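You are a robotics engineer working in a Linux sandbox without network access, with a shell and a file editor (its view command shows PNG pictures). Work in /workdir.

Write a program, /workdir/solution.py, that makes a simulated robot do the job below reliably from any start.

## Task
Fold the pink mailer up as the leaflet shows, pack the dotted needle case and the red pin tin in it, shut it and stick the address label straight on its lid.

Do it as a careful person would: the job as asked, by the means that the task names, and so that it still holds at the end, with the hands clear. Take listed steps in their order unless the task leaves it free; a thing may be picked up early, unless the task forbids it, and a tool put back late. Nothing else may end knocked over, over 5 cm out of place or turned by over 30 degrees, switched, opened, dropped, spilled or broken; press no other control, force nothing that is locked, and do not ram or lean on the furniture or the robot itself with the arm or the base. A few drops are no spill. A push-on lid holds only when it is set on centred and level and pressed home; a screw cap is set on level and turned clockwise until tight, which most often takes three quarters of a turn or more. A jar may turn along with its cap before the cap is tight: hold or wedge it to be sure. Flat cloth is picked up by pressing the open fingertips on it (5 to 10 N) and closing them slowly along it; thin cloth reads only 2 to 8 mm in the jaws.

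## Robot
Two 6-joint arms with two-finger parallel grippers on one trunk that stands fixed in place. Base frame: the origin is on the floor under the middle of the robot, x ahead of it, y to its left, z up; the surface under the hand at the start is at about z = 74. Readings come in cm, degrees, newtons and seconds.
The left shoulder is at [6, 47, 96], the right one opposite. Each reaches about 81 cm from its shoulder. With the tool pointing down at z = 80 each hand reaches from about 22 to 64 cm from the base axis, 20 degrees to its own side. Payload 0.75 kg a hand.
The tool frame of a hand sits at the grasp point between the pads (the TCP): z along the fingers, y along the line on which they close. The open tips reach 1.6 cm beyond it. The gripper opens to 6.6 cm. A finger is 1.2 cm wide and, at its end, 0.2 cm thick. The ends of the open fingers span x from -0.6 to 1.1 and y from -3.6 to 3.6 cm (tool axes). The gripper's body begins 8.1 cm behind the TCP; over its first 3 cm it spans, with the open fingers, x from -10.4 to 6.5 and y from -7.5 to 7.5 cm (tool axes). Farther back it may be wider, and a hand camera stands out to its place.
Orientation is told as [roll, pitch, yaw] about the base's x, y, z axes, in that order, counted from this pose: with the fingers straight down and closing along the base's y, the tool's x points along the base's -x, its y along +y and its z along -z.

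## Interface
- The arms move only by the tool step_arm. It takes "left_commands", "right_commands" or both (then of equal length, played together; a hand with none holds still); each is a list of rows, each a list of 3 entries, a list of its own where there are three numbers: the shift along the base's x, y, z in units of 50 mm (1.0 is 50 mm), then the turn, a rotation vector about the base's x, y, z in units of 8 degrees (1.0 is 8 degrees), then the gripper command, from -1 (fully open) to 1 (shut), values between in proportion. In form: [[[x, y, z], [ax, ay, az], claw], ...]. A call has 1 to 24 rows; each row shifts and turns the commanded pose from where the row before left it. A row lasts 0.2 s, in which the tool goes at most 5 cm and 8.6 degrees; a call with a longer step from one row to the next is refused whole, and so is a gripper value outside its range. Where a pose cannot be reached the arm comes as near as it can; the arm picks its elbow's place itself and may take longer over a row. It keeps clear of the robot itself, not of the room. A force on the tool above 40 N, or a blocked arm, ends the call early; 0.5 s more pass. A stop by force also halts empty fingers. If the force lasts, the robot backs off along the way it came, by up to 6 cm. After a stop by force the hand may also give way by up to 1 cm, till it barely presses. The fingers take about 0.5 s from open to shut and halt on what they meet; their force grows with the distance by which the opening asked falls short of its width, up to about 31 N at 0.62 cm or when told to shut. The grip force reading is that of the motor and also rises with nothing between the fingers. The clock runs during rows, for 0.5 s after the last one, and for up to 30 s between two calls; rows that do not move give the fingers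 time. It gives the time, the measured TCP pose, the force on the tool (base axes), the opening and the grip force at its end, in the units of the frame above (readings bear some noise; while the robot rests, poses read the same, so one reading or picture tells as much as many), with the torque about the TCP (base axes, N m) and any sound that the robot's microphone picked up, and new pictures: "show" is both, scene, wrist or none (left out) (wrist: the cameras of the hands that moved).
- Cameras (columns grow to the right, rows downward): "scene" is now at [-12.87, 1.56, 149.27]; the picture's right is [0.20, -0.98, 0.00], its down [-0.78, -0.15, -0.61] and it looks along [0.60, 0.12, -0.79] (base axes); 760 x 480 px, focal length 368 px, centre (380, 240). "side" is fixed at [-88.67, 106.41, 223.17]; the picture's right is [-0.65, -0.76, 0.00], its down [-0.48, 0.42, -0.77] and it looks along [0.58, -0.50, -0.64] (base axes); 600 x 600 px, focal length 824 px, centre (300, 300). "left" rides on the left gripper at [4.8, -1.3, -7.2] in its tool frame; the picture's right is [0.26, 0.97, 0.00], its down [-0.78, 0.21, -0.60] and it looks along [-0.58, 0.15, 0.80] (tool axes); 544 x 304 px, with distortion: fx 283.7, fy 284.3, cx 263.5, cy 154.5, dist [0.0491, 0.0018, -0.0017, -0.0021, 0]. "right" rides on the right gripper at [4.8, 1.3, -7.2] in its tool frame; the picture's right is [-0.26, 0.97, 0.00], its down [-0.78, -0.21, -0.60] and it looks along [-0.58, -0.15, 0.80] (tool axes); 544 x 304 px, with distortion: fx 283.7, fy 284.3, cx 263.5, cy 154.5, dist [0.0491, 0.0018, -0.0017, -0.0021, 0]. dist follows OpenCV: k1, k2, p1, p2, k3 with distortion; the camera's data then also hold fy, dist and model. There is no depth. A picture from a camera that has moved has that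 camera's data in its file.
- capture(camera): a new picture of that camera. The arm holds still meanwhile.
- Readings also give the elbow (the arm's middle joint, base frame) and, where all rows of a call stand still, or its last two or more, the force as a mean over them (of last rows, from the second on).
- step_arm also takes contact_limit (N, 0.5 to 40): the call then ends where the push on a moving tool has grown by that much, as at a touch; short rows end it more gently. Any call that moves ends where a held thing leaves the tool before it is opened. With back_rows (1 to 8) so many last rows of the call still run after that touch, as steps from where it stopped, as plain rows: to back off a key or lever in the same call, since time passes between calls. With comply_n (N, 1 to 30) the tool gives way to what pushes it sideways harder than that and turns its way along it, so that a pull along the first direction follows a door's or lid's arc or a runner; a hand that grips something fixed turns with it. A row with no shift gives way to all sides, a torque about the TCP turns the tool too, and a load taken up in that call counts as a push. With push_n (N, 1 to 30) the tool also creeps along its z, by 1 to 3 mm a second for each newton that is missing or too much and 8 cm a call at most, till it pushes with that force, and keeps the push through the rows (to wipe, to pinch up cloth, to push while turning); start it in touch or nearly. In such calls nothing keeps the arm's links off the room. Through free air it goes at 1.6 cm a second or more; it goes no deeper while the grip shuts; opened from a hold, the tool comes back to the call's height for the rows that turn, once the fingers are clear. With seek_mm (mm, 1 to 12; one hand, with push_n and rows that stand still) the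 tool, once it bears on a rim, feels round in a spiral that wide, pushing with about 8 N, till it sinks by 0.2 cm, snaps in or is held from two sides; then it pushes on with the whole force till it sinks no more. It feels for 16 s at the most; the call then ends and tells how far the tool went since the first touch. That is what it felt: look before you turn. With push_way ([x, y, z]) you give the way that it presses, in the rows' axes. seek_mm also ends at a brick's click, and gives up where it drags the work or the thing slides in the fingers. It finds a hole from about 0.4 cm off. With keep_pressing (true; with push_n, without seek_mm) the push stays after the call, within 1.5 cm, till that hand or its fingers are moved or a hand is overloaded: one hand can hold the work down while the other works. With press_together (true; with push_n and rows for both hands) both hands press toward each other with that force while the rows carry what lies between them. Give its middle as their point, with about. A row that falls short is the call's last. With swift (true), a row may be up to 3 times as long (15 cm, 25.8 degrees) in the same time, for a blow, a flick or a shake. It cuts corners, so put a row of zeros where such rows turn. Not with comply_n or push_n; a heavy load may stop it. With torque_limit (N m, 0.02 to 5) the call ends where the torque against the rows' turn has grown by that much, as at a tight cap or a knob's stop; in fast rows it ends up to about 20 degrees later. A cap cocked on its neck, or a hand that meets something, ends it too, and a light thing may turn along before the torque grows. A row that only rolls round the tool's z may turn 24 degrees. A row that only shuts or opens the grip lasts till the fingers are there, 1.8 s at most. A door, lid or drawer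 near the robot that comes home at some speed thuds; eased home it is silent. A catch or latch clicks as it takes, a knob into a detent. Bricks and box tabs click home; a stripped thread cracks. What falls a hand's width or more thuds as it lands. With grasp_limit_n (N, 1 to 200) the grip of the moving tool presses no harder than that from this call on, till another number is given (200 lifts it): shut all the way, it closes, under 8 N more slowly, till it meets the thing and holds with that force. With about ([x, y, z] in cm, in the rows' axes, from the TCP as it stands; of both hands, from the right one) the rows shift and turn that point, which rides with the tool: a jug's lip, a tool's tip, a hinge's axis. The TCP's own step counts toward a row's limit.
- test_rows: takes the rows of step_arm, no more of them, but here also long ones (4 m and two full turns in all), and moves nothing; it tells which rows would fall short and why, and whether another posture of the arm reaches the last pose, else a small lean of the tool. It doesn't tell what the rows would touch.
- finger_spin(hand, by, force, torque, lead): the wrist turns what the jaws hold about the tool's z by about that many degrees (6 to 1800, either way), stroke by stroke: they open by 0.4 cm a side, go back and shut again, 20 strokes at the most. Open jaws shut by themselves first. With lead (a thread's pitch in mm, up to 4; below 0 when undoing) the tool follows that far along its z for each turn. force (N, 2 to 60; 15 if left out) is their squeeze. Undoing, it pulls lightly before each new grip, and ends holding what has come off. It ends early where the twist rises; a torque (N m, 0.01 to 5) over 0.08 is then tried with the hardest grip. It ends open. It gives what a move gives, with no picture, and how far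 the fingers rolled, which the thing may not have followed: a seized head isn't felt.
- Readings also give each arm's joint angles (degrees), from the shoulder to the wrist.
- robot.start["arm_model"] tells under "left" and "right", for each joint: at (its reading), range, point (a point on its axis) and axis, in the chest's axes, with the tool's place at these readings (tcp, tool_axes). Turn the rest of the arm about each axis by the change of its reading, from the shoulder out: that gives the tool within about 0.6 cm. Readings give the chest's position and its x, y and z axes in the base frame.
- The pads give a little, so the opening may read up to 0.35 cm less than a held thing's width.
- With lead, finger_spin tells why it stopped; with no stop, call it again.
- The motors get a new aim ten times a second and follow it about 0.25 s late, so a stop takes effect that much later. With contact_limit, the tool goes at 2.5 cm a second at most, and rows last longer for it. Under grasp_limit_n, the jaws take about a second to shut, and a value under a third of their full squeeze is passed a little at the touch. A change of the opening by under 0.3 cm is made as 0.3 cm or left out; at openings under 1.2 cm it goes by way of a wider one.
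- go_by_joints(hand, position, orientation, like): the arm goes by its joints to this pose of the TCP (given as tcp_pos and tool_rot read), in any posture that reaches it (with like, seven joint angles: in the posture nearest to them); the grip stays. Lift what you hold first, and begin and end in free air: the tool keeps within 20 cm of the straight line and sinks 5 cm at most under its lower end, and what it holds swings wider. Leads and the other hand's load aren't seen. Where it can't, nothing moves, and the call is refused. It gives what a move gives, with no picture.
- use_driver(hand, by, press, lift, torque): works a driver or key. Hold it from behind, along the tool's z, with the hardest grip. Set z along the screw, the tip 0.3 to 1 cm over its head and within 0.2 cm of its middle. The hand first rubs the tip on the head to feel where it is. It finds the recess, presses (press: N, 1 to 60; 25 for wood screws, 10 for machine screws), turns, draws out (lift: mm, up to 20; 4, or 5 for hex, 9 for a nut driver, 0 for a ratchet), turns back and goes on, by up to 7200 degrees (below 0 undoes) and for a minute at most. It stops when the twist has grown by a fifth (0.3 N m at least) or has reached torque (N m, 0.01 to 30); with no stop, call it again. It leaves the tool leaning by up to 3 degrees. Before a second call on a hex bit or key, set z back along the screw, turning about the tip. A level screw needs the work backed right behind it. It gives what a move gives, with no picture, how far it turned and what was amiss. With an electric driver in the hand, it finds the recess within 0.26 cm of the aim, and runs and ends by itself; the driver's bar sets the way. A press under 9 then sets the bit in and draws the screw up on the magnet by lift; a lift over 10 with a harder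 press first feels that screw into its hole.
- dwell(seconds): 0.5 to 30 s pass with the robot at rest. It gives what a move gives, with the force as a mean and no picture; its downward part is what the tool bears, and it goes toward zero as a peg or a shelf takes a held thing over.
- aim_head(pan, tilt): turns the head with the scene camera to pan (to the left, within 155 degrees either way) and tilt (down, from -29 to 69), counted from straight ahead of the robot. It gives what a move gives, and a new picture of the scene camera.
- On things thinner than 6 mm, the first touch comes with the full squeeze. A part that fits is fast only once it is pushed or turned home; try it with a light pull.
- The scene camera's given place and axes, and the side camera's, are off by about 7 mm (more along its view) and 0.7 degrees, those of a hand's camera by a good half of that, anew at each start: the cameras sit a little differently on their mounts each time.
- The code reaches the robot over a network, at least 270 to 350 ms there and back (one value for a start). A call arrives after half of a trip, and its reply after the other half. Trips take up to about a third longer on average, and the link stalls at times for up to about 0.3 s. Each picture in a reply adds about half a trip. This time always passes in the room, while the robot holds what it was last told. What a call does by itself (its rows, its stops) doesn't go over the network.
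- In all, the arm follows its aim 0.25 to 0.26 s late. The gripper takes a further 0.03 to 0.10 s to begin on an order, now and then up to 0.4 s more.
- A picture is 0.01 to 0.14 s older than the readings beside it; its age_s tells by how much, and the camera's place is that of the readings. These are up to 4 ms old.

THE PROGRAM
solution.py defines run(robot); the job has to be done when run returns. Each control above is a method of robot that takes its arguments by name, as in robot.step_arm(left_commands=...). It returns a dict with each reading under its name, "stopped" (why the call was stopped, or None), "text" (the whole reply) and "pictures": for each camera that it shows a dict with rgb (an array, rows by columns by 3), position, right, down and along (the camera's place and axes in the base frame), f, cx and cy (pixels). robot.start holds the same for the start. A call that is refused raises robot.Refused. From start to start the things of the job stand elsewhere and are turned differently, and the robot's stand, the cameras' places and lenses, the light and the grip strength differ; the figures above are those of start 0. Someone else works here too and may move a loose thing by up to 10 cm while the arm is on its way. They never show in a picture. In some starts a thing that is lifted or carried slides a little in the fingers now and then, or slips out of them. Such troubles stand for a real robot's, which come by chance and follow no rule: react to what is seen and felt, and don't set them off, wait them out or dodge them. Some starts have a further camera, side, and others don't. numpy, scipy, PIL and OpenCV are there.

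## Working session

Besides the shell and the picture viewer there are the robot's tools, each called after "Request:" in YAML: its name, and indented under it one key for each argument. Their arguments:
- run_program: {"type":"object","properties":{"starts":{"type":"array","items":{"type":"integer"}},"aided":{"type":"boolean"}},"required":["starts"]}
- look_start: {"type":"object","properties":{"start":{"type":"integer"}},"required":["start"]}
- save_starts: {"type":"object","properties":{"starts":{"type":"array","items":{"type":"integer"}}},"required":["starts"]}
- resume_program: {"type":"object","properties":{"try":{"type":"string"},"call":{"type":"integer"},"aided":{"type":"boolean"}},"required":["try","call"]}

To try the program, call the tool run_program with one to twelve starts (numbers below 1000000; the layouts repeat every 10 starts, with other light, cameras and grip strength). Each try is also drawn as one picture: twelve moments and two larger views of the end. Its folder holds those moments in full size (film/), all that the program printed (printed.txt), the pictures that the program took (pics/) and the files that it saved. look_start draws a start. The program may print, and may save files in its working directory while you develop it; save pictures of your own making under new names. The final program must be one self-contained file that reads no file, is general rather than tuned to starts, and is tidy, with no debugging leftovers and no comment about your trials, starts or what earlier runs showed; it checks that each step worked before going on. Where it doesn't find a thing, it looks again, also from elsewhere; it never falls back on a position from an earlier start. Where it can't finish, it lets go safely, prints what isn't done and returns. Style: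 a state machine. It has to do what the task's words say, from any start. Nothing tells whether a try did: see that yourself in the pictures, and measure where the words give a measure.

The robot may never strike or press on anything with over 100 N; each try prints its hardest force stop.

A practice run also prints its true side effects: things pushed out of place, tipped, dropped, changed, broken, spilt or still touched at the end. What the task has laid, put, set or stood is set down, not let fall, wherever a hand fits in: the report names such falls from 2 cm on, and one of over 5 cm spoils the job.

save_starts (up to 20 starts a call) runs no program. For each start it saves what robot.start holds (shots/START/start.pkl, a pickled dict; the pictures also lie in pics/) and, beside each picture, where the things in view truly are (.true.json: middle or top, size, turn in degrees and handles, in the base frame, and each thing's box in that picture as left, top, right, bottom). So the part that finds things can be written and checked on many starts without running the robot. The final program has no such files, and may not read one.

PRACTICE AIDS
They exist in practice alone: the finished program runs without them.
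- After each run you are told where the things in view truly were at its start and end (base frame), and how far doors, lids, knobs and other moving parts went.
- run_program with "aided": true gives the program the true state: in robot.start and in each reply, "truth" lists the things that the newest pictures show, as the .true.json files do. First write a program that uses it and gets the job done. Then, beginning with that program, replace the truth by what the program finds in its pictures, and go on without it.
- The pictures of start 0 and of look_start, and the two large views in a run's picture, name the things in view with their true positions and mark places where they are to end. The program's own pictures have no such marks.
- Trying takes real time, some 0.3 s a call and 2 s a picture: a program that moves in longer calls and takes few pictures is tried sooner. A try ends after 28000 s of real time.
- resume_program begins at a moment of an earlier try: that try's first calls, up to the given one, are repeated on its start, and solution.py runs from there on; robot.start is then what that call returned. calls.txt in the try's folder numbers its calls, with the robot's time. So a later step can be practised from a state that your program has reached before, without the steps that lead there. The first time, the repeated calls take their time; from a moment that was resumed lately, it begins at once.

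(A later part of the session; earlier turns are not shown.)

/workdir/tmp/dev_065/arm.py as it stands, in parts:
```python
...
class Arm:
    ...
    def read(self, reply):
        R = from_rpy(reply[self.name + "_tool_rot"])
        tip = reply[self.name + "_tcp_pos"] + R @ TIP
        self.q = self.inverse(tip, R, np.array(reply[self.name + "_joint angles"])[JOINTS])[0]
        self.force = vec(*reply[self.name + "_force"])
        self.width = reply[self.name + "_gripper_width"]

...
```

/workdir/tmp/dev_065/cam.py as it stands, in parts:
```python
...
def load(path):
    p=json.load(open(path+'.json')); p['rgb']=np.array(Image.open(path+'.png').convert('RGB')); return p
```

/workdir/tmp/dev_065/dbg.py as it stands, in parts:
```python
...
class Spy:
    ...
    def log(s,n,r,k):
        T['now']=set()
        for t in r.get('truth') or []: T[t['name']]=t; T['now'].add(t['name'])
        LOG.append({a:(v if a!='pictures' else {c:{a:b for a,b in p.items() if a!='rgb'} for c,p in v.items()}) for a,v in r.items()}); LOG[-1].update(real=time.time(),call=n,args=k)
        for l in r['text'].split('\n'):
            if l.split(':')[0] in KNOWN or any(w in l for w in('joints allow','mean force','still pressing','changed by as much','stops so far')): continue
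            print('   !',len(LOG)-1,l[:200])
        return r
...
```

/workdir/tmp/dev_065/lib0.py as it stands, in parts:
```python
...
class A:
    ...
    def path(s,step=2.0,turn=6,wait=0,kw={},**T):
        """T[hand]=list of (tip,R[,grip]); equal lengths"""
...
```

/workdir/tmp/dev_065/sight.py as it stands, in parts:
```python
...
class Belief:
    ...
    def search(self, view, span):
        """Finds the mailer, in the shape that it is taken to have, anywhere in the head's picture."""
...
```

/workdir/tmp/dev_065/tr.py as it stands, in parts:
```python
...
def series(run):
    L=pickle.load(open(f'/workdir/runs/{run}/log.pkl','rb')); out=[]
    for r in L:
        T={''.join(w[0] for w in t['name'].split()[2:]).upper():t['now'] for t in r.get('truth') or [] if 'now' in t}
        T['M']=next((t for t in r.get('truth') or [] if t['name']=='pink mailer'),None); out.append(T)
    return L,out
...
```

```bash
cd /workdir; cat dev/model.py dev/room.py; cat dev/st.sh; cat dev/tr.py dev/lg.py
```

```text
# ------------------------------------------------------------------ mailer
# Card coordinates, cm: u along the base's long side, v towards the lid.

SKIN = 0.14                             # half the card's thickness
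HALF_U, HALF_V = 8.3, 5.15              # the base, from its middle to the creases
WALL, EAR_U, EAR, LID, TUCK = 5.46, 7.95, 4.72, 9.88, 4.82
RIM_U, INNER_U, FLAP_U, WING_U, WING = 13.85, 14.52, 19.69, 7.25, 4.49


def blank_panels():
    """name: (parent, a point of the crease, the way out from it, outline)."""
    def whole(half):
        return half + [(-u, v) for u, v in half[::-1]]

    def strip(u0, v0, u1, v1):
        return [(u0, -v0), (u1, -v1), (u1, v1), (u0, v0)]

    panels = {
        "base": (None, (0, 0), (0, 1), whole([(8.3, -5.15), (8.3, 5.15)])),
        "front": ("base", (0, -5.15), (0, -1), whole([(7.95, -5.15), (7.95, -10.6), (1.15, -10.6), (0.6, -9.65)])),
        "back": ("base", (0, 5.15), (0, 1), whole([(7.95, 5.15), (7.95, 10.62)])),
        "lid": ("back", (0, 10.62), (0, 1), whole([(7.25, 10.62), (7.25, 20.5)])),
        "tuck": ("lid", (0, 20.5), (0, 1), whole([(6.72, 20.5), (6.7, 23.58), (6.03, 24.75), (4.9, 25.32)])),
    }
    ear = [(7.95, 5.42), (12.67, 5.42), (12.68, 8.8), (10.17, 10.27), (7.95, 10.4)]
    wing = [(7.25, 10.75), (9.03, 11.47), (10.52, 13.04), (11.73, 15.0), (11.74, 18.27), (7.25, 19.85)]
    for s in (1, -1):
        for kind, parent, u, outline in (
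                ("outer", "base", HALF_U, strip(HALF_U, 5.3, RIM_U, 5.3)),
                ("rim", ("outer", s), RIM_U, strip(RIM_U, 4.9, INNER_U, 4.87)),
                ("inner", ("rim", s), INNER_U, strip(INNER_U, 4.87, FLAP_U, 4.58)),
                ("front ear", "front", EAR_U, [(u, -v) for u, v in ear]),
                ("back ear", "back", EAR_U, ear),
                ("wing", "lid", WING_U, wing)):
            panels[kind, s] = (parent, (s * u, 0), (s, 0), [(s * a, b) for a, b in outline])
    return panels


PANELS = blank_panels()
NAMES = list(PANELS)
CREASES = NAMES[1:]


def inside_outline(outline, point):
    return cv2.pointPolygonTest(np.float32(outline), (float(point[0]), float(point[1])), False) > 0


def edge_samples():
    """Points along all panel edges: panel, place, outward normal, and if it is a cut."""
    rows = []
    for k, name in enumerate(NAMES):
        outline = np.array(PANELS[name][3], float)
        kin = [p[3] for other, p in PANELS.items() if name == p[0] or other == PANELS[name][0]]
        for a, b in zip(outline, np.roll(outline, -1, axis=0)):
            length = np.linalg.norm(b - a)
            normal = vec(b[1] - a[1], a[0] - b[0]) / length
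            normal *= -1 if inside_outline(outline, (a + b) / 2 + 0.05 * normal) else 1
            for along in np.linspace(0.3, length - 0.3, int(length / 0.45)) if length > 1 else ():
                point = a + (b - a) * along / length
                rows.append((k, *point, 0, *normal, 0, not any(inside_outline(o, point + 0.05 * normal) for o in kin)))
    rows = np.array(rows, float)
    return rows[:, 0].astype(int), rows[:, 1:4], rows[:, 4:7], rows[:, 7] > 0


def panel_chart():
    """Which panel lies at each point of the flat blank, 20 cells to the cm."""
    chart = np.full((760, 840), -1, np.int16)
    for k, name in enumerate(NAMES):
        cv2.fillPoly(chart, [np.round((np.array(PANELS[name][3]) + (21, 12)) * 20).astype(np.int32)], k)
    return chart


EDGE_PANEL, EDGE_POINT, EDGE_NORMAL, EDGE_CUT = edge_samples()
CHART = panel_chart()
RIMS = {name: np.concatenate([np.linspace((*a, 0), (*b, 0), 5) for a, b in zip(outline, outline[1:] + outline[:1])])
        for name, (_, _, _, outline) in PANELS.items()}


class Mailer:
    """The mailer in one shape: place and yaw of its base, and its crease angles."""

    def __init__(self, place, yaw, angles):
        self.place, self.yaw, self.angle = np.array(place, float), float(yaw), dict(zip(CREASES, angles))
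        self.R = turn(Z * yaw)
        self.u, self.v = self.R[:, 0], self.R[:, 1]
        self.frames, self.hinges, self.chains = {"base": (self.R, self.place)}, {}, {"base": []}
        for name in CREASES:
            parent, point, out, _ = PANELS[name]
            (R, t), point, axis = self.frames[parent], vec(*point, 0), np.cross(vec(*out, 0), Z)
            Q = turn(axis * self.angle[name])
            self.frames[name] = R @ Q, t + R @ (point - Q @ point)
            self.hinges[name] = R @ point + t, R @ axis
            self.chains[name] = self.chains[parent] + [name]

    def bent(self, angles):
        return Mailer(self.place, self.yaw, [angles.get(name, self.angle[name]) for name in CREASES])

    def at(self, u, v, z=0.0, panel="base"):
        """Where a point given in card coordinates is."""
        R, t = self.frames[panel]
        return R @ vec(u, v, z) + t

    def way(self, u, v, z):
        """A direction given in the base's axes."""
        return self.R @ vec(u, v, z)

    def local(self, point):
        return (point - self.place) @ self.R

    def edges(self):
        """Edge samples in the room: place, outward normal, normal of the face."""
        R = np.array([self.frames[name][0] for name in NAMES])[EDGE_PANEL]
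        t = np.array([self.frames[name][1] for name in NAMES])[EDGE_PANEL]
        return np.einsum("nij,nj->ni", R, EDGE_POINT) + t, np.einsum("nij,nj->ni", R, EDGE_NORMAL), R[:, :, 2]

    def cast(self, origin, rays):
        """How far along each ray the first panel lies (inf for none), and which it is."""
        depth, panel = np.full(rays.shape[:-1], np.inf), np.full(rays.shape[:-1], -1)
        for k, name in enumerate(NAMES):
            R, t = self.frames[name]
            start, way = (origin - t) @ R, rays @ R
            far = (np.copysign(SKIN, start[2]) - start[2]) / np.where(np.abs(way[..., 2]) < 1e-6, 1e-6, way[..., 2])
            column = np.clip((start[0] + far * way[..., 0] + 21) * 20 + 0.5, 0, 839).astype(int)
            row = np.clip((start[1] + far * way[..., 1] + 12) * 20 + 0.5, 0, 759).astype(int)
            hit = (CHART[row, column] == k) & (far > 0) & (far < depth)
            depth[hit], panel[hit] = far[hit], k
        return depth, panel

# --------------------------------------------------------------- clearance

def hull(tip, R, width=GAPE):
    """Points on a hand that stands at this pose."""
    points = [(x, side * (width / 2 + 0.2 * back), back) for side in (-1, 1) for back in range(0, 10, 2)
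              for x in (-0.6 - 0.35 * back, 0.6 + 0.15 * back)]
    points += [(x, y, back) for x in (-3, 2.3) for y in np.linspace(-7.5, 7.5, 9) for back in (9.7, 12)]
    points += [(x, y, back) for y in (-2.3, 0, 2.3) for x, back in (
        (4, 8.3), (6.2, 8.3), (6.2, 10.3), (-6, 13), (-8.7, 11.5), (-10.6, 12.3), (-9.7, 14.5), (-6, 15.5))]
    points += [(x, y, back) for x in (-3, 3) for y in (-3, 3) for back in range(14, 27, 3)]
    return tip + (np.array(points) * (1, 1, -1)) @ R.T


def gap(points, others):
    return float(np.sqrt(((points[:, None] - others) ** 2).sum(-1).min()))


def ease(arm, tip, R):
    """Degrees by which a pose keeps the joints off their ends and the wrist off straight; the shoulder needs more, to press."""
    q, miss = arm.posture(tip, R)
    return float(min(np.abs(q[:, None] - arm.limits).min(), arm.limits[1, 1] - q[1] - 2, abs(q[4])) - 20 * miss)


def clearance(points, blocks):
    """Least distance of these points from boxes given as (low corner, high corner)."""
    return min(float(np.linalg.norm(np.maximum(np.maximum(low - points, points - high), 0), axis=1).min())
               for low, high in blocks)


def crowding(cards, blocks, things):
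    """How badly each set of points on the board runs into blocks and, less so, into loose things."""
    cost = sum(np.maximum(2 - np.maximum(low - cards, cards - high)[..., :2].max(-1).min(-1), 0) for low, high in blocks)
    for thing in things:
        cost = cost + 0.25 * np.maximum(thing.radius + 0.5 - np.linalg.norm(cards - thing.place, axis=-1).min(-1), 0)
    return cost
#!/bin/bash
# st.sh run starts state_regex [visit] : log lines of one visit of a state; G = lines to drop, K = lines to keep
cd /workdir; for s in ${2//,/ }; do echo "== $s"; awk -v p="$3" -v n="${4:-1}" '/^##/{on=0; if($0~p){c++; if(c==n||n==0)on=1}} on' runs/$1_start$s/out.txt | sed -E "s/np.float64//g; s/, 75\.[01]\]/]/; s/  */ /g; s/\[ /[/g; s/ \]/]/g; s/'//g; s/\/0 / /; s/ \(the readings are from.*//; s/the force on the tool passed its limit at//${X:+; $X}" | grep -v "${G:-^XXX}" | grep "${K:-.}" | cut -c1-${W:-190} | head -${N:-99}; done
# tr.py run_start a:b NAMES : true crease angles per call
import sys,pickle,numpy as np
np.set_printoptions(precision=2,suppress=True)
def series(run):
    L=pickle.load(open(f'/workdir/runs/{run}/log.pkl','rb')); out=[]
    for r in L:
        T={''.join(w[0] for w in t['name'].split()[2:]).upper():t['now'] for t in r.get('truth') or [] if 'now' in t}
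        T['M']=next((t for t in r.get('truth') or [] if t['name']=='pink mailer'),None); out.append(T)
    return L,out
if __name__=='__main__':
    L,S=series(sys.argv[1]); a,b=map(int,sys.argv[2].split(':'))
    for i in range(a,min(b,len(L))): print(i,round(L[i]['t']),' '.join(f"{n}={S[i][n]:.0f}" for n in sys.argv[3].split(',') if n in S[i]))
import pickle,sys,numpy as np
np.set_printoptions(precision=2,suppress=True,linewidth=220)
L=pickle.load(open(f'/workdir/runs/{sys.argv[1]}/log.pkl','rb'))
a,b=map(int,sys.argv[2].split(':')); hs=[h for h in('left','right') if len(sys.argv)<4 or h[0] in sys.argv[3]]
for i,r in list(enumerate(L))[a:b]:
    if 't' not in r or 'left_tcp_pos' not in r: print(i,r['call']); continue
    print(i,round(r['t'],1),*[f"{h[0]}{np.array(r[h+'_tcp_pos'])}F{np.array(r[h+'_force']).round().astype(int)}w{r[h+'_gripper_width']}/{r[h+'_gripper_force']}" for h in hs],r['stopped'] or '')
```

```bash
cd /workdir; ls runs/065_start58 runs/065_start58/film; cat tmp/w2.py; cat tmp/w3.py; cat dev/dbg.py; sed -n 282,301p dev/fold.py
```

```text
runs/065_start58:
calls.txt
ck_007_place_the_mailer.pkl
ck_032_lift_the_flaps.pkl
ck_067_fold_the_front_wall.pkl
ck_077_fold_the_back_wall.pkl
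ck_094_fold_the_left_ears.pkl
ck_105_fold_the_right_ears.pkl
ck_116_square_the_walls.pkl
ck_122_raise_the_left_side.pkl
ck_129_crease_the_left_rim.pkl
ck_143_fold_the_left_side.pkl
ck_157_latch_the_left_side.pkl
ck_170_raise_the_right_side.pkl
ck_177_crease_the_right_rim.pkl
ck_190_fold_the_right_side.pkl
ck_203_latch_the_right_side.pkl
ck_214_centre_the_box.pkl
ck_214_pack_the_needle_case.pkl
ck_228_pack_the_pin_tin.pkl
ck_242_fold_the_left_wing.pkl
ck_256_fold_the_right_wing.pkl
ck_269_fold_the_tuck.pkl
ck_281_square_the_right_wing.pkl
ck_295_square_the_left_wing.pkl
ck_309_shut_the_lid.pkl
ck_317_fold_the_tuck.pkl
ck_324_square_the_right_wing.pkl
ck_338_square_the_left_wing.pkl
ck_352_shut_the_lid.pkl
ck_360_fold_the_tuck.pkl
ck_367_square_the_right_wing.pkl
ck_381_square_the_left_wing.pkl
ck_395_shut_the_lid.pkl
ck_413_fold_the_tuck.pkl
ck_463_fold_the_tuck.pkl
ck_475_fold_the_tuck.pkl
film
film.png
log.pkl
out.txt
pics
printed.txt
solution.py

runs/065_start58/film:
00_0s.png
01_57s.png
02_99s.png
03_158s.png
04_265s.png
05_414s.png
06_579s.png
07_724s.png
08_899s.png
09_1116s.png
10_1303s.png
11_1445s.png
import sys,re; sys.path.insert(0,'dev')
from tr import series
for r in sys.argv[1].split(','):
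    run=('065' if int(r)>51 else '064')+'_start'+r; L,S=series(run); txt=open(f'runs/{run}/out.txt').read()
    for n in map(int,re.findall(r'## shut the lid n (\d+)',txt)[:int(sys.argv[3]) if len(sys.argv)>3 else 1]):
        st=re.search(r'steer \[.*?\]',txt[txt.index(f'## shut the lid n {n}'):]).group(0)
        last={}
        print(r,n,st)
        for i in range(n-12,n+int(sys.argv[2])):
            last.update(S[i])
            if i>=n+2:
                m=S[i]['M']; print('  ',i,' '.join(f"{k}={S[i][k]:.1f}" if k in S[i] else f"({k}={last[k]:.0f})" for k in 'L TF LLW RLW BW LOW ROW LWT RWT LIW RIW'.split() if k in last),m and (m['centre'],m['yaw'],m['tilt']))
import sys,re,glob,pickle; sys.path.insert(0,'dev')
from tr import series
G={}; exec(open('/workdir/solution.py').read(),G); globals().update({k:v for k,v in G.items() if not k.startswith('__')})
for r in sys.argv[1].split(','):
    run=('065' if int(r)>51 else '064')+'_start'+r; L,S=series(run); txt=open(f'runs/{run}/out.txt').read()
    for n in map(int,re.findall(r'## shut the lid n (\d+)',txt)):
        st=re.search(r'steer \[.*?\]',txt[txt.index(f'## shut the lid n {n}'):]).group(0)
        f=glob.glob(f'runs/{run}/ck_*shut_the_lid.pkl'); c=min((pickle.load(open(x,'rb')) for x in f),key=lambda c:abs(c['call']-n))
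        a=object.__new__(Arm); vars(a).update(c['arms'][0]); box=Belief.shape(c['state']); out=[]
        for i in range(n+1,n+6):
            a.read(L[i]); out.append(f"{np.round(box.local(a.tip),2)}F{a.force[2]:.0f}")
        m=S[n+1]['M'] or S[n+2]['M']
        print(r,'JAM' if float(st.strip(']').split()[-1])>.8 else 'ok ',*out[1:],)
ARM_MODEL={'left': {'at': [42.39, 14.3, 0.0, 82.33, 0.0, 84.36, 42.16], 'range': [[-175.0, 175.0], [-104.0, 70.0], [0.0, 0.0], [2.0, 178.0], [-175.0, 175.0], [-105.0, 126.0], [-175.0, 175.0]], 'point': [[6.0, 47.0, -4.8], [6.0, 47.0, 0.0], [6.0, 47.0, 0.0], [15.73, 38.11, 27.6], [30.41, 24.72, 25.29], [37.74, 18.02, 24.14], [37.61, 18.15, 13.66]], 'axis': [[0.0, 0.0, -1.0], [0.6742, 0.7386, 0.0], [0.0, 0.0, 0.0], [0.6742, 0.7386, 0.0], [-0.7336, 0.6697, 0.1155], [0.6742, 0.7386, 0.0], [0.0128, -0.0117, 0.9999]], 'slides': [False, False, False, False, False, False, False], 'tcp': [37.49, 18.26, 4.16], 'tool_axes': [[-0.9999, 0.0032, 0.0121], [0.0033, 0.9999, 0.0116], [-0.012, 0.0117, -0.9999]]}, 'right': {'at': [51.75, 15.18, 0.0, 77.61, 0.17, 88.13, 51.47], 'range': [[-175.0, 175.0], [-104.0, 70.0], [0.0, 0.0], [2.0, 178.0], [-175.0, 175.0], [-105.0, 126.0], [-175.0, 175.0]], 'point': [[6.0, -47.0, -4.81], [6.0, -47.0, 0.0], [6.0, -47.0, 0.0], [14.42, -36.32, 27.39], [26.79, -20.63, 26.42], [32.97, -12.79, 25.93], [32.84, -12.9, 15.46]], 'axis': [[0.0, 0.0, 1.0], [-0.7853, 0.6191, 0.0], [0.0, 0.0, 0.0], [-0.7853, 0.6191, 0.0], [0.6184, 0.7844, -0.0487], [-0.7852, 0.6192, 0.003], [-0.0123, -0.0108, -0.9999]], 'slides': [False, False, False, False, False, False, False], 'tcp': [32.73, -13.0, 5.96], 'tool_axes': [[-0.9999, -0.0038, 0.0116], [-0.004, 0.9999, -0.0107], [-0.0115, -0.0108, -0.9999]]}}
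import time,pickle
np.set_printoptions(precision=2,suppress=True,linewidth=200)
LOG=[];T={}
KNOWN={'t','taken','chest position','chest axes','head pan, tilt'}|{h+'_'+k for h in HANDS for k in ['tcp_pos','tool_rot','force','wrist_torque','gripper_width','gripper_force','joint angles','elbow']}
class Spy:
    def __init__(s,r): s.r=r; s.start=dict(r.start); print('model' if 'arm_model' in s.start else 'nomodel',end=' '); s.start.setdefault('arm_model',ARM_MODEL); s.Refused=r.Refused; s.log('start',r.start,{})
    def log(s,n,r,k):
        T['now']=set()
        for t in r.get('truth') or []: T[t['name']]=t; T['now'].add(t['name'])
        LOG.append({a:(v if a!='pictures' else {c:{a:b for a,b in p.items() if a!='rgb'} for c,p in v.items()}) for a,v in r.items()}); LOG[-1].update(real=time.time(),call=n,args=k)
        for l in r['text'].split('\n'):
            if l.split(':')[0] in KNOWN or any(w in l for w in('joints allow','mean force','still pressing','changed by as much','stops so far')): continue
            print('   !',len(LOG)-1,l[:200])
        return r
    def __getattr__(s,n): return lambda **k:s.log(n,getattr(s.r,n)(**k),k)
def tstate():
    if 'pink mailer' not in T: return ''
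    m=T['pink mailer']; ab=lambda n:''.join(w[0] for w in n.split()[2:]).upper()
    return f"M{m['centre']}{m['yaw']:.0f}/{m['tilt']} "+' '.join(f"{ab(n)}={T[n]['now']:.0f}" for n in sorted(T['now']) if 'now' in T[n] and abs(T[n]['now'])>1.5)
WATCH=[]
def watch():
    t=T.get(WATCH[0]); m=T.get('pink mailer')
    if not t or not m: return ''
    c,u,v=tframe(); d=vec(*t['centre'])-c
    return f"{'' if WATCH[0] in T['now'] else 'old '}{t['centre']} uvz{vec(d@u,d@v,d[2])} yaw{t['yaw']-m['yaw']:.0f}/{t['tilt']} M{m['centre']}{m['yaw']:.0f}"
def tframe():
    m=T['pink mailer']; c=vec(*m['centre']); c[2]=74.9; y=m['yaw']
    return c,vec(cos(y),sin(y),0),vec(-sin(y),cos(y),0)
def run(robot):
    import sys,traceback
    old=sys.stdout; sys.stdout=open('out.txt','w'); t0=time.time()
    try: main(Spy(robot))
    except Exception as e: print('EXC',repr(e),[(f.name,f.lineno) for f in traceback.extract_tb(e.__traceback__)[1:]])
    finally:
        print('real',round(time.time()-t0)); sys.stdout.close(); sys.stdout=old
        pickle.dump(LOG,open('log.pkl','wb'))
class Dev(Job):
    def report(self,*w):
        if w[0]=='##':
            WATCH[:]=[v for k,v in (('needle','dotted needle case'),('pin tin','red pin tin'),('label','address label')) if k in w[1]]
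            print('##',w[1],'n',len(LOG)-1+OFFSET[0],'t',round(self.reply['t'])); return
        print(*w, '|',tstate() if not WATCH or w[0]=='look' else watch()) if T else print(*w)
        if w[0]=='look':
            b=self.box; print('     n',len(LOG)-1+OFFSET[0],'t',round(self.reply['t']),b.place,round(b.yaw,1),{short(n):round(a) for n,a in b.angle.items() if abs(a)>2})
    def checkpoint(self,state,stopped):
        if not stopped and state: save(self,state)
def main(robot):
    j=Dev(robot); state=restore(j) or 'get bearings'
    if 'tweak' in globals(): state=tweak(j,state) or state
    stuck=j.work(state); j.retire(); print('END',stuck,{k:v for k,v in j.visits.items() if v>1},round(j.reply['t']))
dry_main=main
def short(n): return n if isinstance(n,str) else 'LR'[n[1]>0]+''.join(w[0] for w in n[0].split())
OFFSET=[0]
def save(j,stage):
    if 'DRY' in globals(): return
    last=max(i for i,r in enumerate(LOG) if r['call']!='capture')
    extra={k:v for k,v in vars(j).items() if k not in('robot','left','right','arms','reply','belief','things','views')}; extra['things']=[dict(vars(t)) for t in j.things]
    pickle.dump(dict(t=j.reply['t'],tip=j.reply['left_tcp_pos'],stage=stage,call=last+OFFSET[0],state=j.belief.state,cover=j.belief.cover,arms=[dict(vars(a)) for a in j.arms],extra=extra),open(f'ck_{last+OFFSET[0]:03}_{stage.replace(" ","_")}.pkl','wb'))
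def restore(j):
    import base64,zlib
    if 'DRY' in globals() or j.reply['t']<1: return None
    c=min(pickle.loads(zlib.decompress(base64.b64decode(CK))),key=lambda c:abs(c['t']-j.reply['t'])+np.abs(np.subtract(c['tip'],j.reply['left_tcp_pos'])).sum())
    j.belief.state,j.belief.cover=c['state'],c['cover']; vars(j).update(c['extra']); OFFSET[0]=c['call']
    for k,v in enumerate(j.things): j.things[k]=object.__new__(Thing); vars(j.things[k]).update(v)
    j.visits={**dict.fromkeys(STATES,0),**j.visits}
    for a,v in zip(j.arms,c['arms']): vars(a).update(v)
    print('restored',c['stage'],c['call'],c['t'],j.reply['t']); return c['stage']
        for k, width in zip(np.linspace(0, 1, 6), (4.5, 4.5, 3.5, 2.5, 1.7, 1.2)):
            angle = box.angle[name] + k * (76 - box.angle[name])
            bent = box.bent({name: angle - 36 * k, ("rim", name[1]): 12 * k, ("outer", name[1]): 24 * k}
                            if name[0] == "inner" else {name: angle})
            ways.append(Way(under_edge(bent, name, aside, R, width, out, 2.2) - 0.15 * out, R, jaws(width), rows=3))
        start = ways[0].tip + 1.1 * out
        self.travel({arm: (start - 5 * R[:, 2], R)}, jaws(4.5))
        self.approach({arm: (start, R), holder: self.hold_plan(arm, name, aside, R)}, {arm: jaws(4.5), holder: SHUT}, 5)
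        self.press(holder)
        self.go(arm, *ways, free=False)
        self.grip(arm, SHUT)
        self.leave(holder, back=7)
        self.travel({holder: (holder.aimed[0] + vec(0, 8 * holder.side, 3), holder.aimed[1])})
        self.travel({holder: self.rest_pose(holder)})
        self.report("  take", arm.width)
        return 0.1 < arm.width < 0.7

    def drag_by_front(self, stops):
        """Takes the upright front wall with the hand that can follow the most of a route, and slides the mailer along it."""
        box, options = self.box, []
```

```bash
cd /workdir; K='STOP\|ear \|look\|##' W=200 dev/st.sh 065 54,60,61 "ears" 0 | head -70
```

```text
== 54
## fold the left ears n 104 t 322
 ear [-0. -0.09 0.04] [3.1 -0.6 -2.1] | M[34.0, 1.3]-101 BW=85 FW=90 LBE=95 LFE=-37 RBE=-7 RFE=-36
 ear [-0.01 0.11 0.18] [-1.3 3. 2.7] | M[34.0, 1.4]-101 BW=78 FW=90 LBE=147 LFE=-37 RBE=-7 RFE=-36
 ear [-0.03 -0.1 -0.01] [-1. 1.6 1.8] | M[34.1, 1.4]-101 BW=78 FW=92 LBE=83 LFE=92 LIW=19 RBE=-7 RFE=-36
 ear [-0.02 0.03 0.1] [1.6 -0.6 -0.7] | M[34.1, 1.4]-101 BW=78 FW=87 LBE=83 LFE=145 RBE=-7 RFE=-36
look 0.99 | M[34.1, 1.4]-101 LBE=83 LFE=82 LIW=19 RFE=-36 RIW=16
## fold the right ears n 115 t 372
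 ear [-0.05 -0.13 0.07] [-0.9 -2.2 0.7] | M[34.1, 1.4]-101 BW=80 FW=86 LBE=83 LFE=82 RBE=94 RIW=16
 ear [0.06 -0.18 -0.27] [-0.9 -2. 0.9] | M[34.1, 1.3]-101 BW=80 FW=86 LBE=83 LFE=82 RBE=146 RFE=-36
STOP out of reach | M[34.1, 1.3]-101 BW=78 FW=86 LBE=83 LFE=82 RFE=-36 RIW=16
## fold the right ears n 133 t 409
look 0.98 | M[34.1, 1.4]-101 LFE=82 LIW=18 RBE=83 RFE=-36 RIW=16
STOP out of reach | M[34.1, 1.4]-101 BW=78 FW=86 LBE=83 LFE=82 RFE=-36 RIW=16
## fold the right ears n 151 t 438
look 0.98 | M[34.1, 1.4]-101 LFE=80 LIW=18 RBE=83 RFE=-36 RIW=16
STOP out of reach | M[34.1, 1.4]-101 BW=78 FW=86 LBE=83 LFE=80 RFE=-36 RIW=16
== 60
## fold the left ears n 109 t 348
 ear [0.12 -0.17 -0.1] [2.6 -0.3 -2.3] | M[35.4, 3.7]-92 BW=85 FW=91 LBE=96 LFE=-37 LIW=19 RBE=-8 RFE=-37
 ear [0.07 0.12 0.19] [-0.8 1.6 3.2] | M[35.4, 3.8]-92 BW=78 FW=91 LBE=148 LFE=-37 RBE=-8 RFE=-37
STOP stopped in row 6 (left hand):  43 N
## fold the left ears n 116 t 375
look 0.91 | M[36.0, 3.3]-95 LFE=-38 LIW=19 RBE=-8 RFE=-37 RIW=12
 ear [-0.02 -0.21 -0.25] [-0.8 2.5 0.5] | M[36.0, 3.3]-95 BW=79 FW=89 LBE=84 LFE=91 LIW=19 RBE=-8 RFE=-37
 ear [-0.27 -0.26 -0.5] [0. 0.5 1.4] | M[36.0, 3.4]-95 BW=79 FW=87 LBE=84 LFE=147 RBE=-8 RFE=-37
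look 0.93 | M[36.0, 3.4]-95 LBE=84 LFE=84 LIW=19 RFE=-37 RIW=12
## fold the right ears n 126 t 412
 ear [0.07 -0.26 -0.12] [0.1 -1. 0.7] | M[36.0, 3.3]-95 BW=82 FW=86 LBE=84 LFE=84 RBE=95 RFE=-37
 ear [-0.01 0.01 -0.02] [-1.7 -3.9 3.1] | M[36.0, 3.3]-95 BW=79 FW=86 LBE=84 LFE=84 RBE=149
STOP stopped in row 9 (right hand):  40 N
## fold the right ears n 133 t 440
look 0.93 | M[36.6, 3.6]-92 LBE=84 LFE=75 LIW=19 RFE=-38 RIW=12
 ear [-0.06 -0.21 -0.22] [-2. -4. 1.4] | M[37.0, 4.0]-92 BW=79 FW=88 LBE=84 LFE=75 RBE=85 RFE=103 RIW=12
 ear [-0.07 0.08 -0.28] [-0.7 -1.5 0.7] | M[37.0, 4.0]-92 BW=79 FW=87 LBE=84 LFE=75 RBE=85 RFE=147
look 0.91 | M[37.0, 3.9]-92 LBE=84 LFE=75 LIW=19 RFE=84 RIW=12
== 61
## fold the left ears n 107 t 335
 ear [0.04 -0.27 -0.07] [0.7 -0.8 -2.9] | M[35.5, 0.4]-91 BW=83 FW=90 LBE=98 LFE=-37 LIW=17 RBE=-4 RFE=-36
 ear [0.12 0.05 0.27] [-0.8 2.5 2.9] | M[35.5, 0.4]-91 BW=77 FW=90 LBE=151 RBE=-4 RFE=-36
STOP stopped in row 17 (left hand):  41 N
## fold the left ears n 113 t 360
look 0.96 | M[35.7, 0.2]-92 LBE=86 LFE=-37 LIW=17 RFE=-36 RIW=17
 ear [0.05 -0.1 -0.19] [-1.2 2.6 0.7] | M[36.1, -0.1]-93 BW=77 FW=88 LBE=86 LFE=109 LIW=17 RBE=-4 RFE=-36
 ear [-0.04 0.16 -0.31] [-0.4 2.2 1.3] | M[36.1, 0.0]-93 BW=77 FW=86 LBE=86 LFE=148 RBE=-4 RFE=-36
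look 0.99 | M[36.1, 0.0]-93 LFE=84 LIW=17 RBE=-4 RFE=-36 RIW=17
## fold the right ears n 124 t 399
 ear [-0.09 -0.07 0.03] [1.7 0.3 -0.6] | M[36.1, -0.1]-93 BW=81 FW=86 LBE=86 LFE=84 RBE=98 RIW=17
 ear [-0.11 -0.19 -0.17] [-1.4 -2.8 1.4] | M[36.1, -0.1]-93 BW=78 FW=86 LBE=86 LFE=84 RBE=150
 ear [-0.09 0.01 0.05] [-2.1 -2.4 0.2] | M[36.1, -0.1]-93 BW=76 FW=89 LBE=86 LFE=84 RBE=85 RFE=107 RIW=17
 ear [-0.1 0.2 -0.1] [-0.5 -1.1 0.7] | M[36.1, -0.1]-93 BW=76 FW=87 LBE=86 LFE=84 RBE=85 RFE=142
look 0.97 | M[36.1, -0.1]-93 LFE=84 LIW=17 RBE=85 RFE=81 RIW=17
```

```bash
cd /workdir; python3 dev/lg.py 065_start60 113:118 l; python3 dev/lg.py 065_start60 130:135 r;  python3 dev/lg.py 065_start61 110:115 l; python3 dev/lg.py 065_start54 120:126 r; grep -n "^   ! 12[0-5]" runs/065_start54/out.txt | cut -c1-260 | head -8; python3 - <<'E'
import pickle
for r,i in ((60,116),(60,133),(61,113)):
    L=pickle.load(open(f'/workdir/runs/065_start{r}/log.pkl','rb'))
    for k in (i-1,i):
        a=L[k]['args']; print(r,k,{x:len(y) if isinstance(y,list) else y for x,y in a.items()},L[k]['stopped'])
E
```

```text
113 365.8 l[38.44 10.27 77.22]F[-1  2  3]w0.0/24.3 
114 369.1 l[38.42 18.92 83.38]F[ 2 -2 -2]w0.0/23.9 
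115 373.4 l[25.42 15.   78.16]F[-15  19  26]w0.0/23.7 
116 375.4 l[25.84 15.28 78.18]F[-1  5  9]w0.0/24.2 stopped in row 6 (left hand): the force on the tool passed its limit at 43 N (the readings are from after the stop); the commanded pose is now the measured one
117 378.4 l[26.98 22.22 88.49]F[ 2 -2 -2]w1.48/0.1 
130 429.4 r[38.17 -2.39 77.57]F[-2 -4  3]w0.0/25.7 
131 432.7 r[ 36.97 -11.3   83.74]F[ 1  2 -3]w0.0/25.4 
132 437.0 r[24.77 -6.19 78.41]F[-11 -22  25]w0.0/25.3 
133 439.7 r[25.36 -6.35 78.5 ]F[ 0 -2  4]w0.0/25.2 stopped in row 9 (right hand): the force on the tool passed its limit at 40 N (the readings are from after the stop); the commanded pose is now the measured one
134 442.8 r[25.31 -6.41 78.43]F[ 1  1 -1]w0.0/25.8 
110 346.8 l[38.63 10.28 78.68]F[ 1 -1 -3]w0.0/23.0 
111 352.4 l[39.54  7.15 77.98]F[-1  2  3]w0.0/23.2 
112 355.7 l[39.21 15.91 84.23]F[ 1 -2 -2]w0.0/22.9 
113 360.4 l[26.47 11.57 79.07]F[-1  3  7]w0.0/23.6 stopped in row 17 (left hand): the force on the tool passed its limit at 41 N (the readings are from after the stop); the commanded pose is now the measured one
114 363.5 l[26.97 18.71 88.95]F[ 2 -1 -1]w1.51/0.1 
120 392.8 r[ 33.46 -13.45  83.92]F[ 2  1 -2]w0.0/24.1 
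121 396.5 r[22.21 -8.77 79.87]F[-1 -1  1]w0.0/23.2 
122 397.5 r[22.23 -8.74 79.87]F[-1 -1  1]w0.0/24.1 
123 398.5 r[22.25 -8.72 79.88]F[ 0 -1  0]w0.0/24.0 
124 399.5 r[22.26 -8.71 79.9 ]F[-1 -2  2]w0.0/23.4 
125 400.6 r[22.27 -8.69 79.91]F[ 0 -2  2]w0.0/23.8 
78:   ! 121 right hand out of reach, approached as far as the arm can: row 14 (row 14: the arm would meet the robot's body; short by 1.3 cm and 0.0 degrees)
79:   ! 122 right hand out of reach, approached as far as the arm can: row 1 (row 1: the arm would meet the robot's body; short by 2.3 cm and 1.0 degrees)
80:   ! 123 right hand out of reach, approached as far as the arm can: row 1 (row 1: the arm would meet the robot's body; short by 2.8 cm and 1.0 degrees)
81:   ! 124 right hand out of reach, approached as far as the arm can: row 1 (row 1: the arm would meet the robot's body; short by 3.4 cm and 1.0 degrees)
82:   ! 125 right hand out of reach, approached as far as the arm can: row 1 (row 1: the arm would meet the robot's body; short by 1.7 cm and 1.0 degrees)
60 115 {'left_commands': 17, 'grasp_limit_n': 200} None
60 116 {'left_commands': 20} stopped in row 6 (left hand): the force on the tool passed its limit at 43 N (the readings are from after the stop); the commanded pose is now the measured one
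60 132 {'right_commands': 17, 'grasp_limit_n': 200} None
60 133 {'right_commands': 20} stopped in row 9 (right hand): the force on the tool passed its limit at 40 N (the readings are from after the stop); the commanded pose is now the measured one
61 112 {'left_commands': 12} None
61 113 {'left_commands': 17, 'grasp_limit_n': 200} stopped in row 17 (left hand): the force on the tool passed its limit at 41 N (the readings are from after the stop); the commanded pose is now the measured one
```

```bash
cd /workdir; cat tmp/t1.py; echo ------; cat tmp/t3.py; echo -----; sed -n 1,136p dev/dry.py
```

```text
import sys,pickle,numpy as np
from scipy.spatial import cKDTree
sys.argv=['x','']
src=open('/workdir/dev/dry.py').read(); exec(src[:src.index('class Dry')])
st=pickle.load(open('/workdir/shots/5/start.pkl','rb')); L,Rt=Arm('left',st),Arm('right',st)
ang=dict.fromkeys(CREASES,0.); ang.update({'front':90,'back':90})
for s in (-1,1): ang.update({('outer',s):90,('rim',s):79,('inner',s):101,('back ear',s):90,('front ear',s):90,('wing',s):76})
box=Mailer(vec(35.5,-1.5,75.04),-90,[ang[c] for c in CREASES])
def body(arm,tip,R,w):
    p,K=dense(w,arm.side); return tip+p@R.T,K
hl,KL=body(L,box.at(-7.96,-0.8,3.3),stance(box,-1,0,30,0),1)
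for u,sl,cam in ((2.5,15,1),(3.2,22,1),(3.6,25,1),(2.5,15,-1),(2.5,5,-1)):
    q=None;rows=[]
    for k in np.linspace(0,1,7):
        b=box.bent({'lid':-49*k,'tuck':122*k}); R=b.frames['tuck'][0]; tip=b.at(u,21.9,0,'tuck'); A=leaning(R@vec(sin(sl),cos(sl),0),cam*R[:,0])
        q,miss=Rt.posture(tip,A) if q is None else Rt.solve(tip,A,q)
        p,K=body(Rt,tip,A,.2); d,i=cKDTree(hl).query(p); j=d.argmin(); m=K!='tip'
        rows.append(f'{d.min():.1f}{K[j][:2]}/{KL[i[j]][:2]} m{miss:.1f} q{q[3]:.0f},{q[4]:.0f},{q[5]:.0f}')
    print(u,sl,cam,' | '.join(rows[::2]))
# label exit
blocks=[(vec(-30,-70,70),vec(18,70,83.3))]
ls=Packer.label_stance
for bx in (33.3,34.7,35.5):
    tip=vec(bx-2.3,-3.8,75.04+5.6+.6)
    for name,ends in (('old',((0.35,0,34),(1.4,1.8,42))),('new',((0.35,0,34),(0.9,0.5,44),(1.7,1.8,52)))):
        c=[]
        for a,b in zip(ends,ends[1:]):
            for k in np.linspace(0,1,5):
                up,back,dip=np.array(a)*(1-k)+np.array(b)*k
                c.append(to_box(body(Rt,tip+up*Z-back*X,ls(X,dip),.9)[0],*blocks[0]).min())
        print(bx,name,np.round(c,1))
------
exec(open('/workdir/tmp/t1.py').read().split("ang=dict")[0])
ang=dict.fromkeys(CREASES,0.); ang.update({'front':88,('inner',1):17,('inner',-1):17,('front ear',1):-22,('front ear',-1):-22})
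def body(arm,tip,R,w):
    p,K=dense(w,arm.side); return tip+p@R.T,K
for place in ((35.5,2),(37.5,5),(36,-1)):
  box=Mailer(vec(*place,75.04),-90,[ang[c] for c in CREASES])
  for out,ah,roll in ((20,2,180),):
    R=stance(box,1,out,ah,roll); res=[]
    above,down=(against(box.bent({'back':a}),'back',1.5,10,R) for a in (128,153))
    for wall,tip in ((138,above+vec(1,-9,6)),(138,above+vec(.5,-4.5,3)-2*R[:,2]),(138,above),(138,against(box.bent({'back':138}),'back',1.5,10,R)),(153,down)):
        b=box.bent({'back':wall,('back ear',-1):-30,('back ear',1):-20}); p,K=body(Rt,tip,R,0); m=K!='tip'
        hl,_=body(L,*Folder.ear_pinch(b),.2); d=to_panels(b,p[m]); k0,k1=np.unravel_index(d.argmin(),d.shape)
        res.append(f'{d.min():.1f}{K[m][k1][:2]}-{short(NAMES[k0])} h{cKDTree(hl).query(p)[0].min():.0f}')
    q,miss=Rt.posture(down,R); Rt.q=q; J=Rt.forward(q)[2][:3]; C=np.degrees(J/STIFFNESS)@J.T/100
    print(place,(out,ah,roll),' | '.join(res),'ease',round(ease(Rt,down,R)),np.round(C@vec(-3,0,-13),1))
-----
# dry run: python3 dev/dry.py start  (uses solution.py; perfect robot, belief = expectation)
import sys,pickle,json,glob,numpy as np
from scipy.spatial import cKDTree
from scipy import ndimage
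G={}; exec(open('/workdir/solution.py').read(),G); globals().update({k:v for k,v in G.items() if not k.startswith('__')})
np.set_printoptions(precision=1,suppress=True,linewidth=200)
def truth(s):
    T={}
    for k in (s%10,s%10+10):
        for f in glob.glob(f'/workdir/shots/{k}/pics/*.true.json'):
            for t in json.load(open(f))['things']: T[t['name']]=t
    return T
def dense(width,side):
    P=[];K=[]
    def box(k,xs,ys,ds):
        for x in xs:
            for y in ys:
                for d in ds: P.append((x,y,-d)); K.append(k)
    L=lambda a,b:np.linspace(a,b,int(abs(b-a)/.7)+2)
    for d in np.arange(0,9.6,.5):
        for s in (-1,1): box('tip' if d<3.1 else 'finger',L(-min(.6+.42*d,3.5),min(.6+.15*d,1.7)),s*(width/2+L(0,min(.2+.25*d+.3*max(d-4,0),2.6))),[d])
    box('rail',L(-3,2.3),L(-7.5,7.5),[9.7,10.8,12])
    box('cube',L(3.7,6.2),L(-1.1,1.1)-1.3*side,[8.3,9.3,10.3])
    for x,d in ((-10.6,12.3),(-9.6,11.9),(-8.7,11.5),(-7.7,12.4),(-6.7,13.4),(-10.2,13.4),(-9.7,14.5),(-7.8,15),(-6,15.5),(-4.7,14)): box('d405',[x],L(-2.3,2.3),[d])
    for a in range(0,360,30): box('wrist',[3.3*cos(a)],[3.3*sin(a)],L(13,24))
    return np.array(P),np.array(K)
DT=[ndimage.distance_transform_edt(np.pad(CHART!=k,300,constant_values=True))/20 for k in range(len(NAMES))]
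def to_panels(box,P):
    out=[]
    for k,n in enumerate(NAMES):
        R,t=box.frames[n]; l=(P-t)@R
        r=np.clip(((l[:,1]+12)*20+300.5).astype(int),0,1359); c=np.clip(((l[:,0]+21)*20+300.5).astype(int),0,1439)
        out.append(np.hypot(DT[k][r,c],l[:,2])-SKIN)
    return np.array(out)
def to_box(P,lo,hi): return np.linalg.norm(np.maximum(np.maximum(lo-P,P-hi),0),axis=1)
class Dry:
    class Refused(Exception): pass
    def __init__(s,n):
        s.start=pickle.load(open(f'/workdir/shots/{n}/start.pkl','rb')); s.T=truth(n); s.t=0; s.calls=0
        s.arms={h:Arm(h,s.start) for h in HANDS}; s.cmd={h:a.tcp(a.q) for h,a in s.arms.items()}; s.w={h:6.6 for h in HANDS}
    def reply(s,dt):
        s.t+=dt+.9; s.calls+=1; s.w={h:max(w,.2) for h,w in s.w.items()}; r=dict(t=s.t,stopped=None,text='',pictures={})
        for h,a in s.arms.items():
            p,R=a.tcp(a.q); M=R@DOWN.T; q=np.zeros(7); q[JOINTS]=a.q
            r.update({h+'_tcp_pos':p,h+'_tool_rot':np.degrees([np.arctan2(M[2,1],M[2,2]),-np.arcsin(M[2,0]),np.arctan2(M[1,0],M[0,0])]),h+'_joint angles':q,h+'_force':[0,0,0],h+'_gripper_width':s.w[h],h+'_gripper_force':0})
        return r
    def step_arm(s,**k):
        for h,a in s.arms.items():
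            rows=k.get(h+'_commands',[]); assert len(rows)<=24
            for sh,tw,g in rows:
                assert np.linalg.norm(sh)<=1 and np.linalg.norm(tw)*8<=8.6 and abs(g)<=1,(sh,tw,g)
                p,R=s.cmd[h]; s.cmd[h]=p,R=p+5*np.array(sh),turn(8*np.array(tw))@R; a.q=a.inverse(p+R@TIP,R,a.q)[0]; s.w[h]=(1-g)/2*6.6 if k.get('grasp_limit_n')!=6 else 5.3
        return s.reply(.2*max(len(k.get(h+'_commands',[])) for h in HANDS))
    def dwell(s,seconds): return s.reply(seconds)
    def __getattr__(s,n): return lambda **k:s.reply(.5)
LAST=[None]; _bent=Mailer.bent; _way=Way.__init__; _move=Body.move
def bent(self,a): LAST[0]=_bent(self,a); return LAST[0]
def way(self,*a,**k): _way(self,*a,**k); self.shape,LAST[0]=LAST[0],None
Mailer.bent=bent; Way.__init__=way
LIM=float(sys.argv[2]) if len(sys.argv)>2 else .6
def move(self,paths,step=3.0,swing=6.0,**k):
    worst={}; f=sys._getframe(1)
    while f.f_code.co_name in('go','travel','touch','approach','leave','hold','press'): f=f.f_back
    def low(key,v,info=''):
        if v<worst.get(key,(1e9,))[0]: worst[key]=(v,info)
    lab=self.robot.T['address label']['centre']; save={a:(a.goal,a.grip,a.push) for a in self.arms}; box=self.box
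    for i in range(max(len(w) for w in paths.values())):
        leg={a:w[i:i+1] for a,w in paths.items()}; shapes=[w[0].shape for w in leg.values() if w and w[0].shape is not None]
        if shapes: box=shapes[0]
        rows=self.spread(leg,1.5,6); n=len(next(iter(rows.values())))
        for j in range(n):
            for a in rows:
                tip,R,a.grip,a.push=rows[a][j]; q0=a.goal; a.goal,miss=a.solve(tip,R,a.goal); h=a.name[0]
                low(h+' reach',LIM+.05-miss,f'@{i}'); low(h+' q5',abs(a.goal[4])/20,f'{a.goal} @{i}'); low(h+' limit',np.abs(a.goal[:,None]-a.limits).min()/5,f'{a.goal} @{i}')
            if shapes and j<n-1: continue
            P={}
            for a in self.arms:
                p,K=dense((1-a.grip)/2*6.6,a.side); tip,R=a.aimed; P[a]=p=tip+p@R.T; h=a.name[0]; m=K!='tip'
                if a not in rows and not shapes: continue
                d=to_panels(box,p[m]); k0,k1=np.unravel_index(d.argmin(),d.shape); low(f'{h} {K[m][k1]}-{NAMES[k0]}',d.min(),f'@{i}')
                low(h+' table',(p[m,2]-box.place[2]+SKIN).min(),f'{K[m][p[m,2].argmin()]}@{i}'); low(h+' tips-table',(p[:,2]-box.place[2]+SKIN).min()+LIM+.15,f'@{i}')
                d=to_box(p[m],vec(lab[0]-1.5,lab[1]-6,0),vec(lab[0]+10.5,lab[1]+6,82.4)); low(h+' feeder',d.min()-.7,f'{K[m][d.argmin()]}@{i}')
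                if not self.visits['pack the needle case']:
                    for t in self.things:
                        l=(p-t.place)@turn(Z*t.yaw); e=vec(*THINGS[t.name][1:],0)/2
                        d=to_box(l,-e,e+1.6*Z) if 'case' in t.name else np.hypot(np.maximum(np.hypot(l[:,0],l[:,1])-2.5,0),np.maximum(l[:,2]-1.6,0))
                        low(h+' '+t.name.split()[1],d.min()-.5,f'{K[d.argmin()]}@{i}')
                d=to_box(p,vec(-20,-60,70),vec(18,60,83.3)); low(h+' plate',d.min()-.7,f'{K[d.argmin()]}@{i}')
            low('hands',cKDTree(P[self.left]).query(P[self.right])[0].min()-1,f'@{i}')
    for a in self.arms: a.goal,a.grip,a.push=save[a]
    bad=[f'{k} {v:.1f} {i}' for k,(v,i) in worst.items() if v<LIM]
    if bad: print(f'    [{f.f_code.co_name}:{f.f_lineno}]','; '.join(bad))
    LAST[0]=None
    return _move(self,paths,step,swing,**k)
Body.move=move
class V0:
    arm=None
    def within(s,o,a): return 'frame'
def fake_spot(name,view,level,doubt=0.1,near=None,within=14.):
    t=object.__new__(Thing); t.name=name; t.misfit=0; t.whole=1; t.radius=THINGS[name][1]/2
    tr=ROBOT.T[{'label':'address label','needle case':'dotted needle case','pin tin':'red pin tin'}[name]]
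    t.yaw=0 if view=='frame' else (tr['yaw']+90*(name=='label')+90)%180-90
    t.place=vec(*tr['centre'][:2],level) if near is None else np.array(near,float)
    return t
G['spot']=fake_spot
Base.view=lambda s,n:V0()
def observe(self,*a,**k): return 1.0
Belief.observe=observe
def search(self,view,span=0):
    if not getattr(self,'seen',0): m=ROBOT.T['pink mailer']; self.state[POSE]=*m['centre'][:2],75.04,m['yaw']; self.seen=1
    return 1.0
Belief.search=search
def force(name,before=None):
    f=getattr(Job,name)
    def g(self,*a,**k):
        f(self,*a,**k)
        if before: before(self,*a)
        return True
    setattr(Job,name,g)
def lifted(self,arm,name,aside): self.belief.state[CREASE[name]]=17+9*('ear' in name[0])
force('lift_edge',lifted)
for m in ('take_flap','hold_side','pick'): force(m)
Job.shown=lambda s,n:True
import os
_rs=Job.roll_side
def roll_side(self,s): _rs(self,s); self.clicks+=1
Job.roll_side=roll_side
_bw=Job.bend_wing; _bt=Job.bend_tuck
def pinching(f):
    def g(self,*a): ROBOT.floor=.3; f(self,*a); ROBOT.floor=.2
    return g
for n in sys.argv[1].split(','):
    print('== start',n); ROBOT=Dry(int(n.split(':')[0]))
    if ':' in n:
        m=ROBOT.T['pink mailer']; y=float(n.split(':')[1]); b=ROBOT.T['black project board']['centre']; m['yaw']=y; m['centre']=[b[0]+7.35*sin(y),b[1]-7.35*cos(y),75]
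    G['DRY']=ROBOT; G['dry_main'](ROBOT); print('sim time',round(ROBOT.t),'calls',ROBOT.calls)
```

```bash
cd /workdir; grep -n "bend_front\|front ear" tmp/dev_064/job.py | cut -c1-170; diff <(sed -n '/def bend_front/,/def ear_pinch/p' tmp/dev_064/fold.py) <(sed -n '/def bend_front/,/def ear_pinch/p' dev/fold.py); cat > tmp/w4.py <<'E'
import sys,re; sys.path.insert(0,'dev')
from tr import series
for r in sys.argv[1].split(','):
    run=('065' if int(r)>51 else '064')+'_start'+r; L,S=series(run); txt=open(f'runs/{run}/out.txt').read()
    n=int(re.search(r'## fold the front wall n (\d+)',txt).group(1)); m=int(re.search(r'## fold the left ears n (\d+)',txt).group(1)); k=re.search(r'## square the walls n (\d+)',txt); k=int(k.group(1)) if k else m
    f=lambda key,a,b:[S[i][key] for i in range(a,b+1) if key in S[i]]
    M=[S[i]['M'] for i in range(m-3,m+1) if S[i]['M']][-1]
    print(r,'FWmax %.0f'%max(f('FW',n,n+9)),'LFEmin %.0f'%min(f('LFE',n,n+9)),'rest FW %.0f LFE %.0f RFE %.0f'%(f('FW',n,m+2)[-1],f('LFE',n,m+2)[-1],f('RFE',n,m+2)[-1]),'after ears FW %.0f'%f('FW',n,k)[-1],M['centre'][:2],round(M['yaw']))
E
python3 tmp/w4.py 40,41,42,43,44,45,46,47,48,49,50,51,52,53,54,55,56,57,58,59,60,61,65,67
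```

```text
118:        self.bend_front(150)
119:        self.look({"front": (88, 5), ("front ear", 1): (-22, 6), ("front ear", -1): (-22, 6)})
129:        ears = [ear for ear in (("back ear", s), ("front ear", s)) if self.box.angle[ear] < 60]
161:        shut = {**walls, **dict(zip(creases, ((90, 2), (79, 2), (101, 2)))), ("back ear", s): (90, 2), ("front ear", s): (90, 2)}
40 FWmax 150 LFEmin -42 rest FW 86 LFE -18 RFE -18 after ears FW 83 [34.7, 2.2] -99
41 FWmax 152 LFEmin -49 rest FW 87 LFE -22 RFE -22 after ears FW 84 [37.5, -0.1] -85
42 FWmax 150 LFEmin -41 rest FW 87 LFE -18 RFE -18 after ears FW 83 [37.1, 5.7] -88
43 FWmax 150 LFEmin -39 rest FW 86 LFE -17 RFE -17 after ears FW 82 [35.7, 6.8] -91
44 FWmax 157 LFEmin -65 rest FW 90 LFE -33 RFE -32 after ears FW 85 [35.0, 0.5] -94
45 FWmax 149 LFEmin -36 rest FW 86 LFE -15 RFE -15 after ears FW 79 [37.2, -1.7] -91
46 FWmax 155 LFEmin -58 rest FW 89 LFE -29 RFE -29 after ears FW 84 [34.5, -1.7] -94
47 FWmax 146 LFEmin -26 rest FW 84 LFE -10 RFE -10 after ears FW 80 [35.8, 1.4] -90
48 FWmax 148 LFEmin -34 rest FW 86 LFE -15 RFE -15 after ears FW 82 [35.2, -2.2] -93
49 FWmax 147 LFEmin -28 rest FW 84 LFE -12 RFE -12 after ears FW 80 [40.4, 4.0] -84
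50 FWmax 148 LFEmin -33 rest FW 85 LFE -14 RFE -14 after ears FW 83 [35.1, 3.8] -96
51 FWmax 153 LFEmin -53 rest FW 87 LFE -24 RFE -24 after ears FW 84 [36.5, -0.6] -87
52 FWmax 148 LFEmin -30 rest FW 85 LFE -13 RFE -13 after ears FW 81 [34.9, 6.9] -93
53 FWmax 153 LFEmin -51 rest FW 87 LFE -24 RFE -24 after ears FW 83 [34.7, 7.7] -97
54 FWmax 158 LFEmin -70 rest FW 90 LFE -37 RFE -36 after ears FW 90 [34.0, 1.3] -101
55 FWmax 151 LFEmin -46 rest FW 86 LFE -20 RFE -20 after ears FW 83 [36.0, 0.3] -96
56 FWmax 158 LFEmin -70 rest FW 91 LFE -37 RFE -37 after ears FW 88 [34.4, -1.6] -96
57 FWmax 151 LFEmin -45 rest FW 86 LFE -19 RFE -19 after ears FW 83 [34.9, 1.6] -93
58 FWmax 158 LFEmin -68 rest FW 90 LFE -34 RFE -34 after ears FW 86 [35.7, -2.5] -90
59 FWmax 154 LFEmin -56 rest FW 88 LFE -26 RFE -26 after ears FW 84 [37.8, 2.1] -90
60 FWmax 159 LFEmin -71 rest FW 91 LFE -37 RFE -37 after ears FW 86 [35.3, 3.7] -92
61 FWmax 158 LFEmin -70 rest FW 90 LFE -37 RFE -36 after ears FW 87 [35.4, 0.4] -91
65 FWmax 158 LFEmin -68 rest FW 90 LFE -35 RFE -35 after ears FW 86 [36.2, -0.1] -93
67 FWmax 155 LFEmin -58 rest FW 88 LFE -28 RFE -28 after ears FW 85 [35.5, 1.4] -92
```

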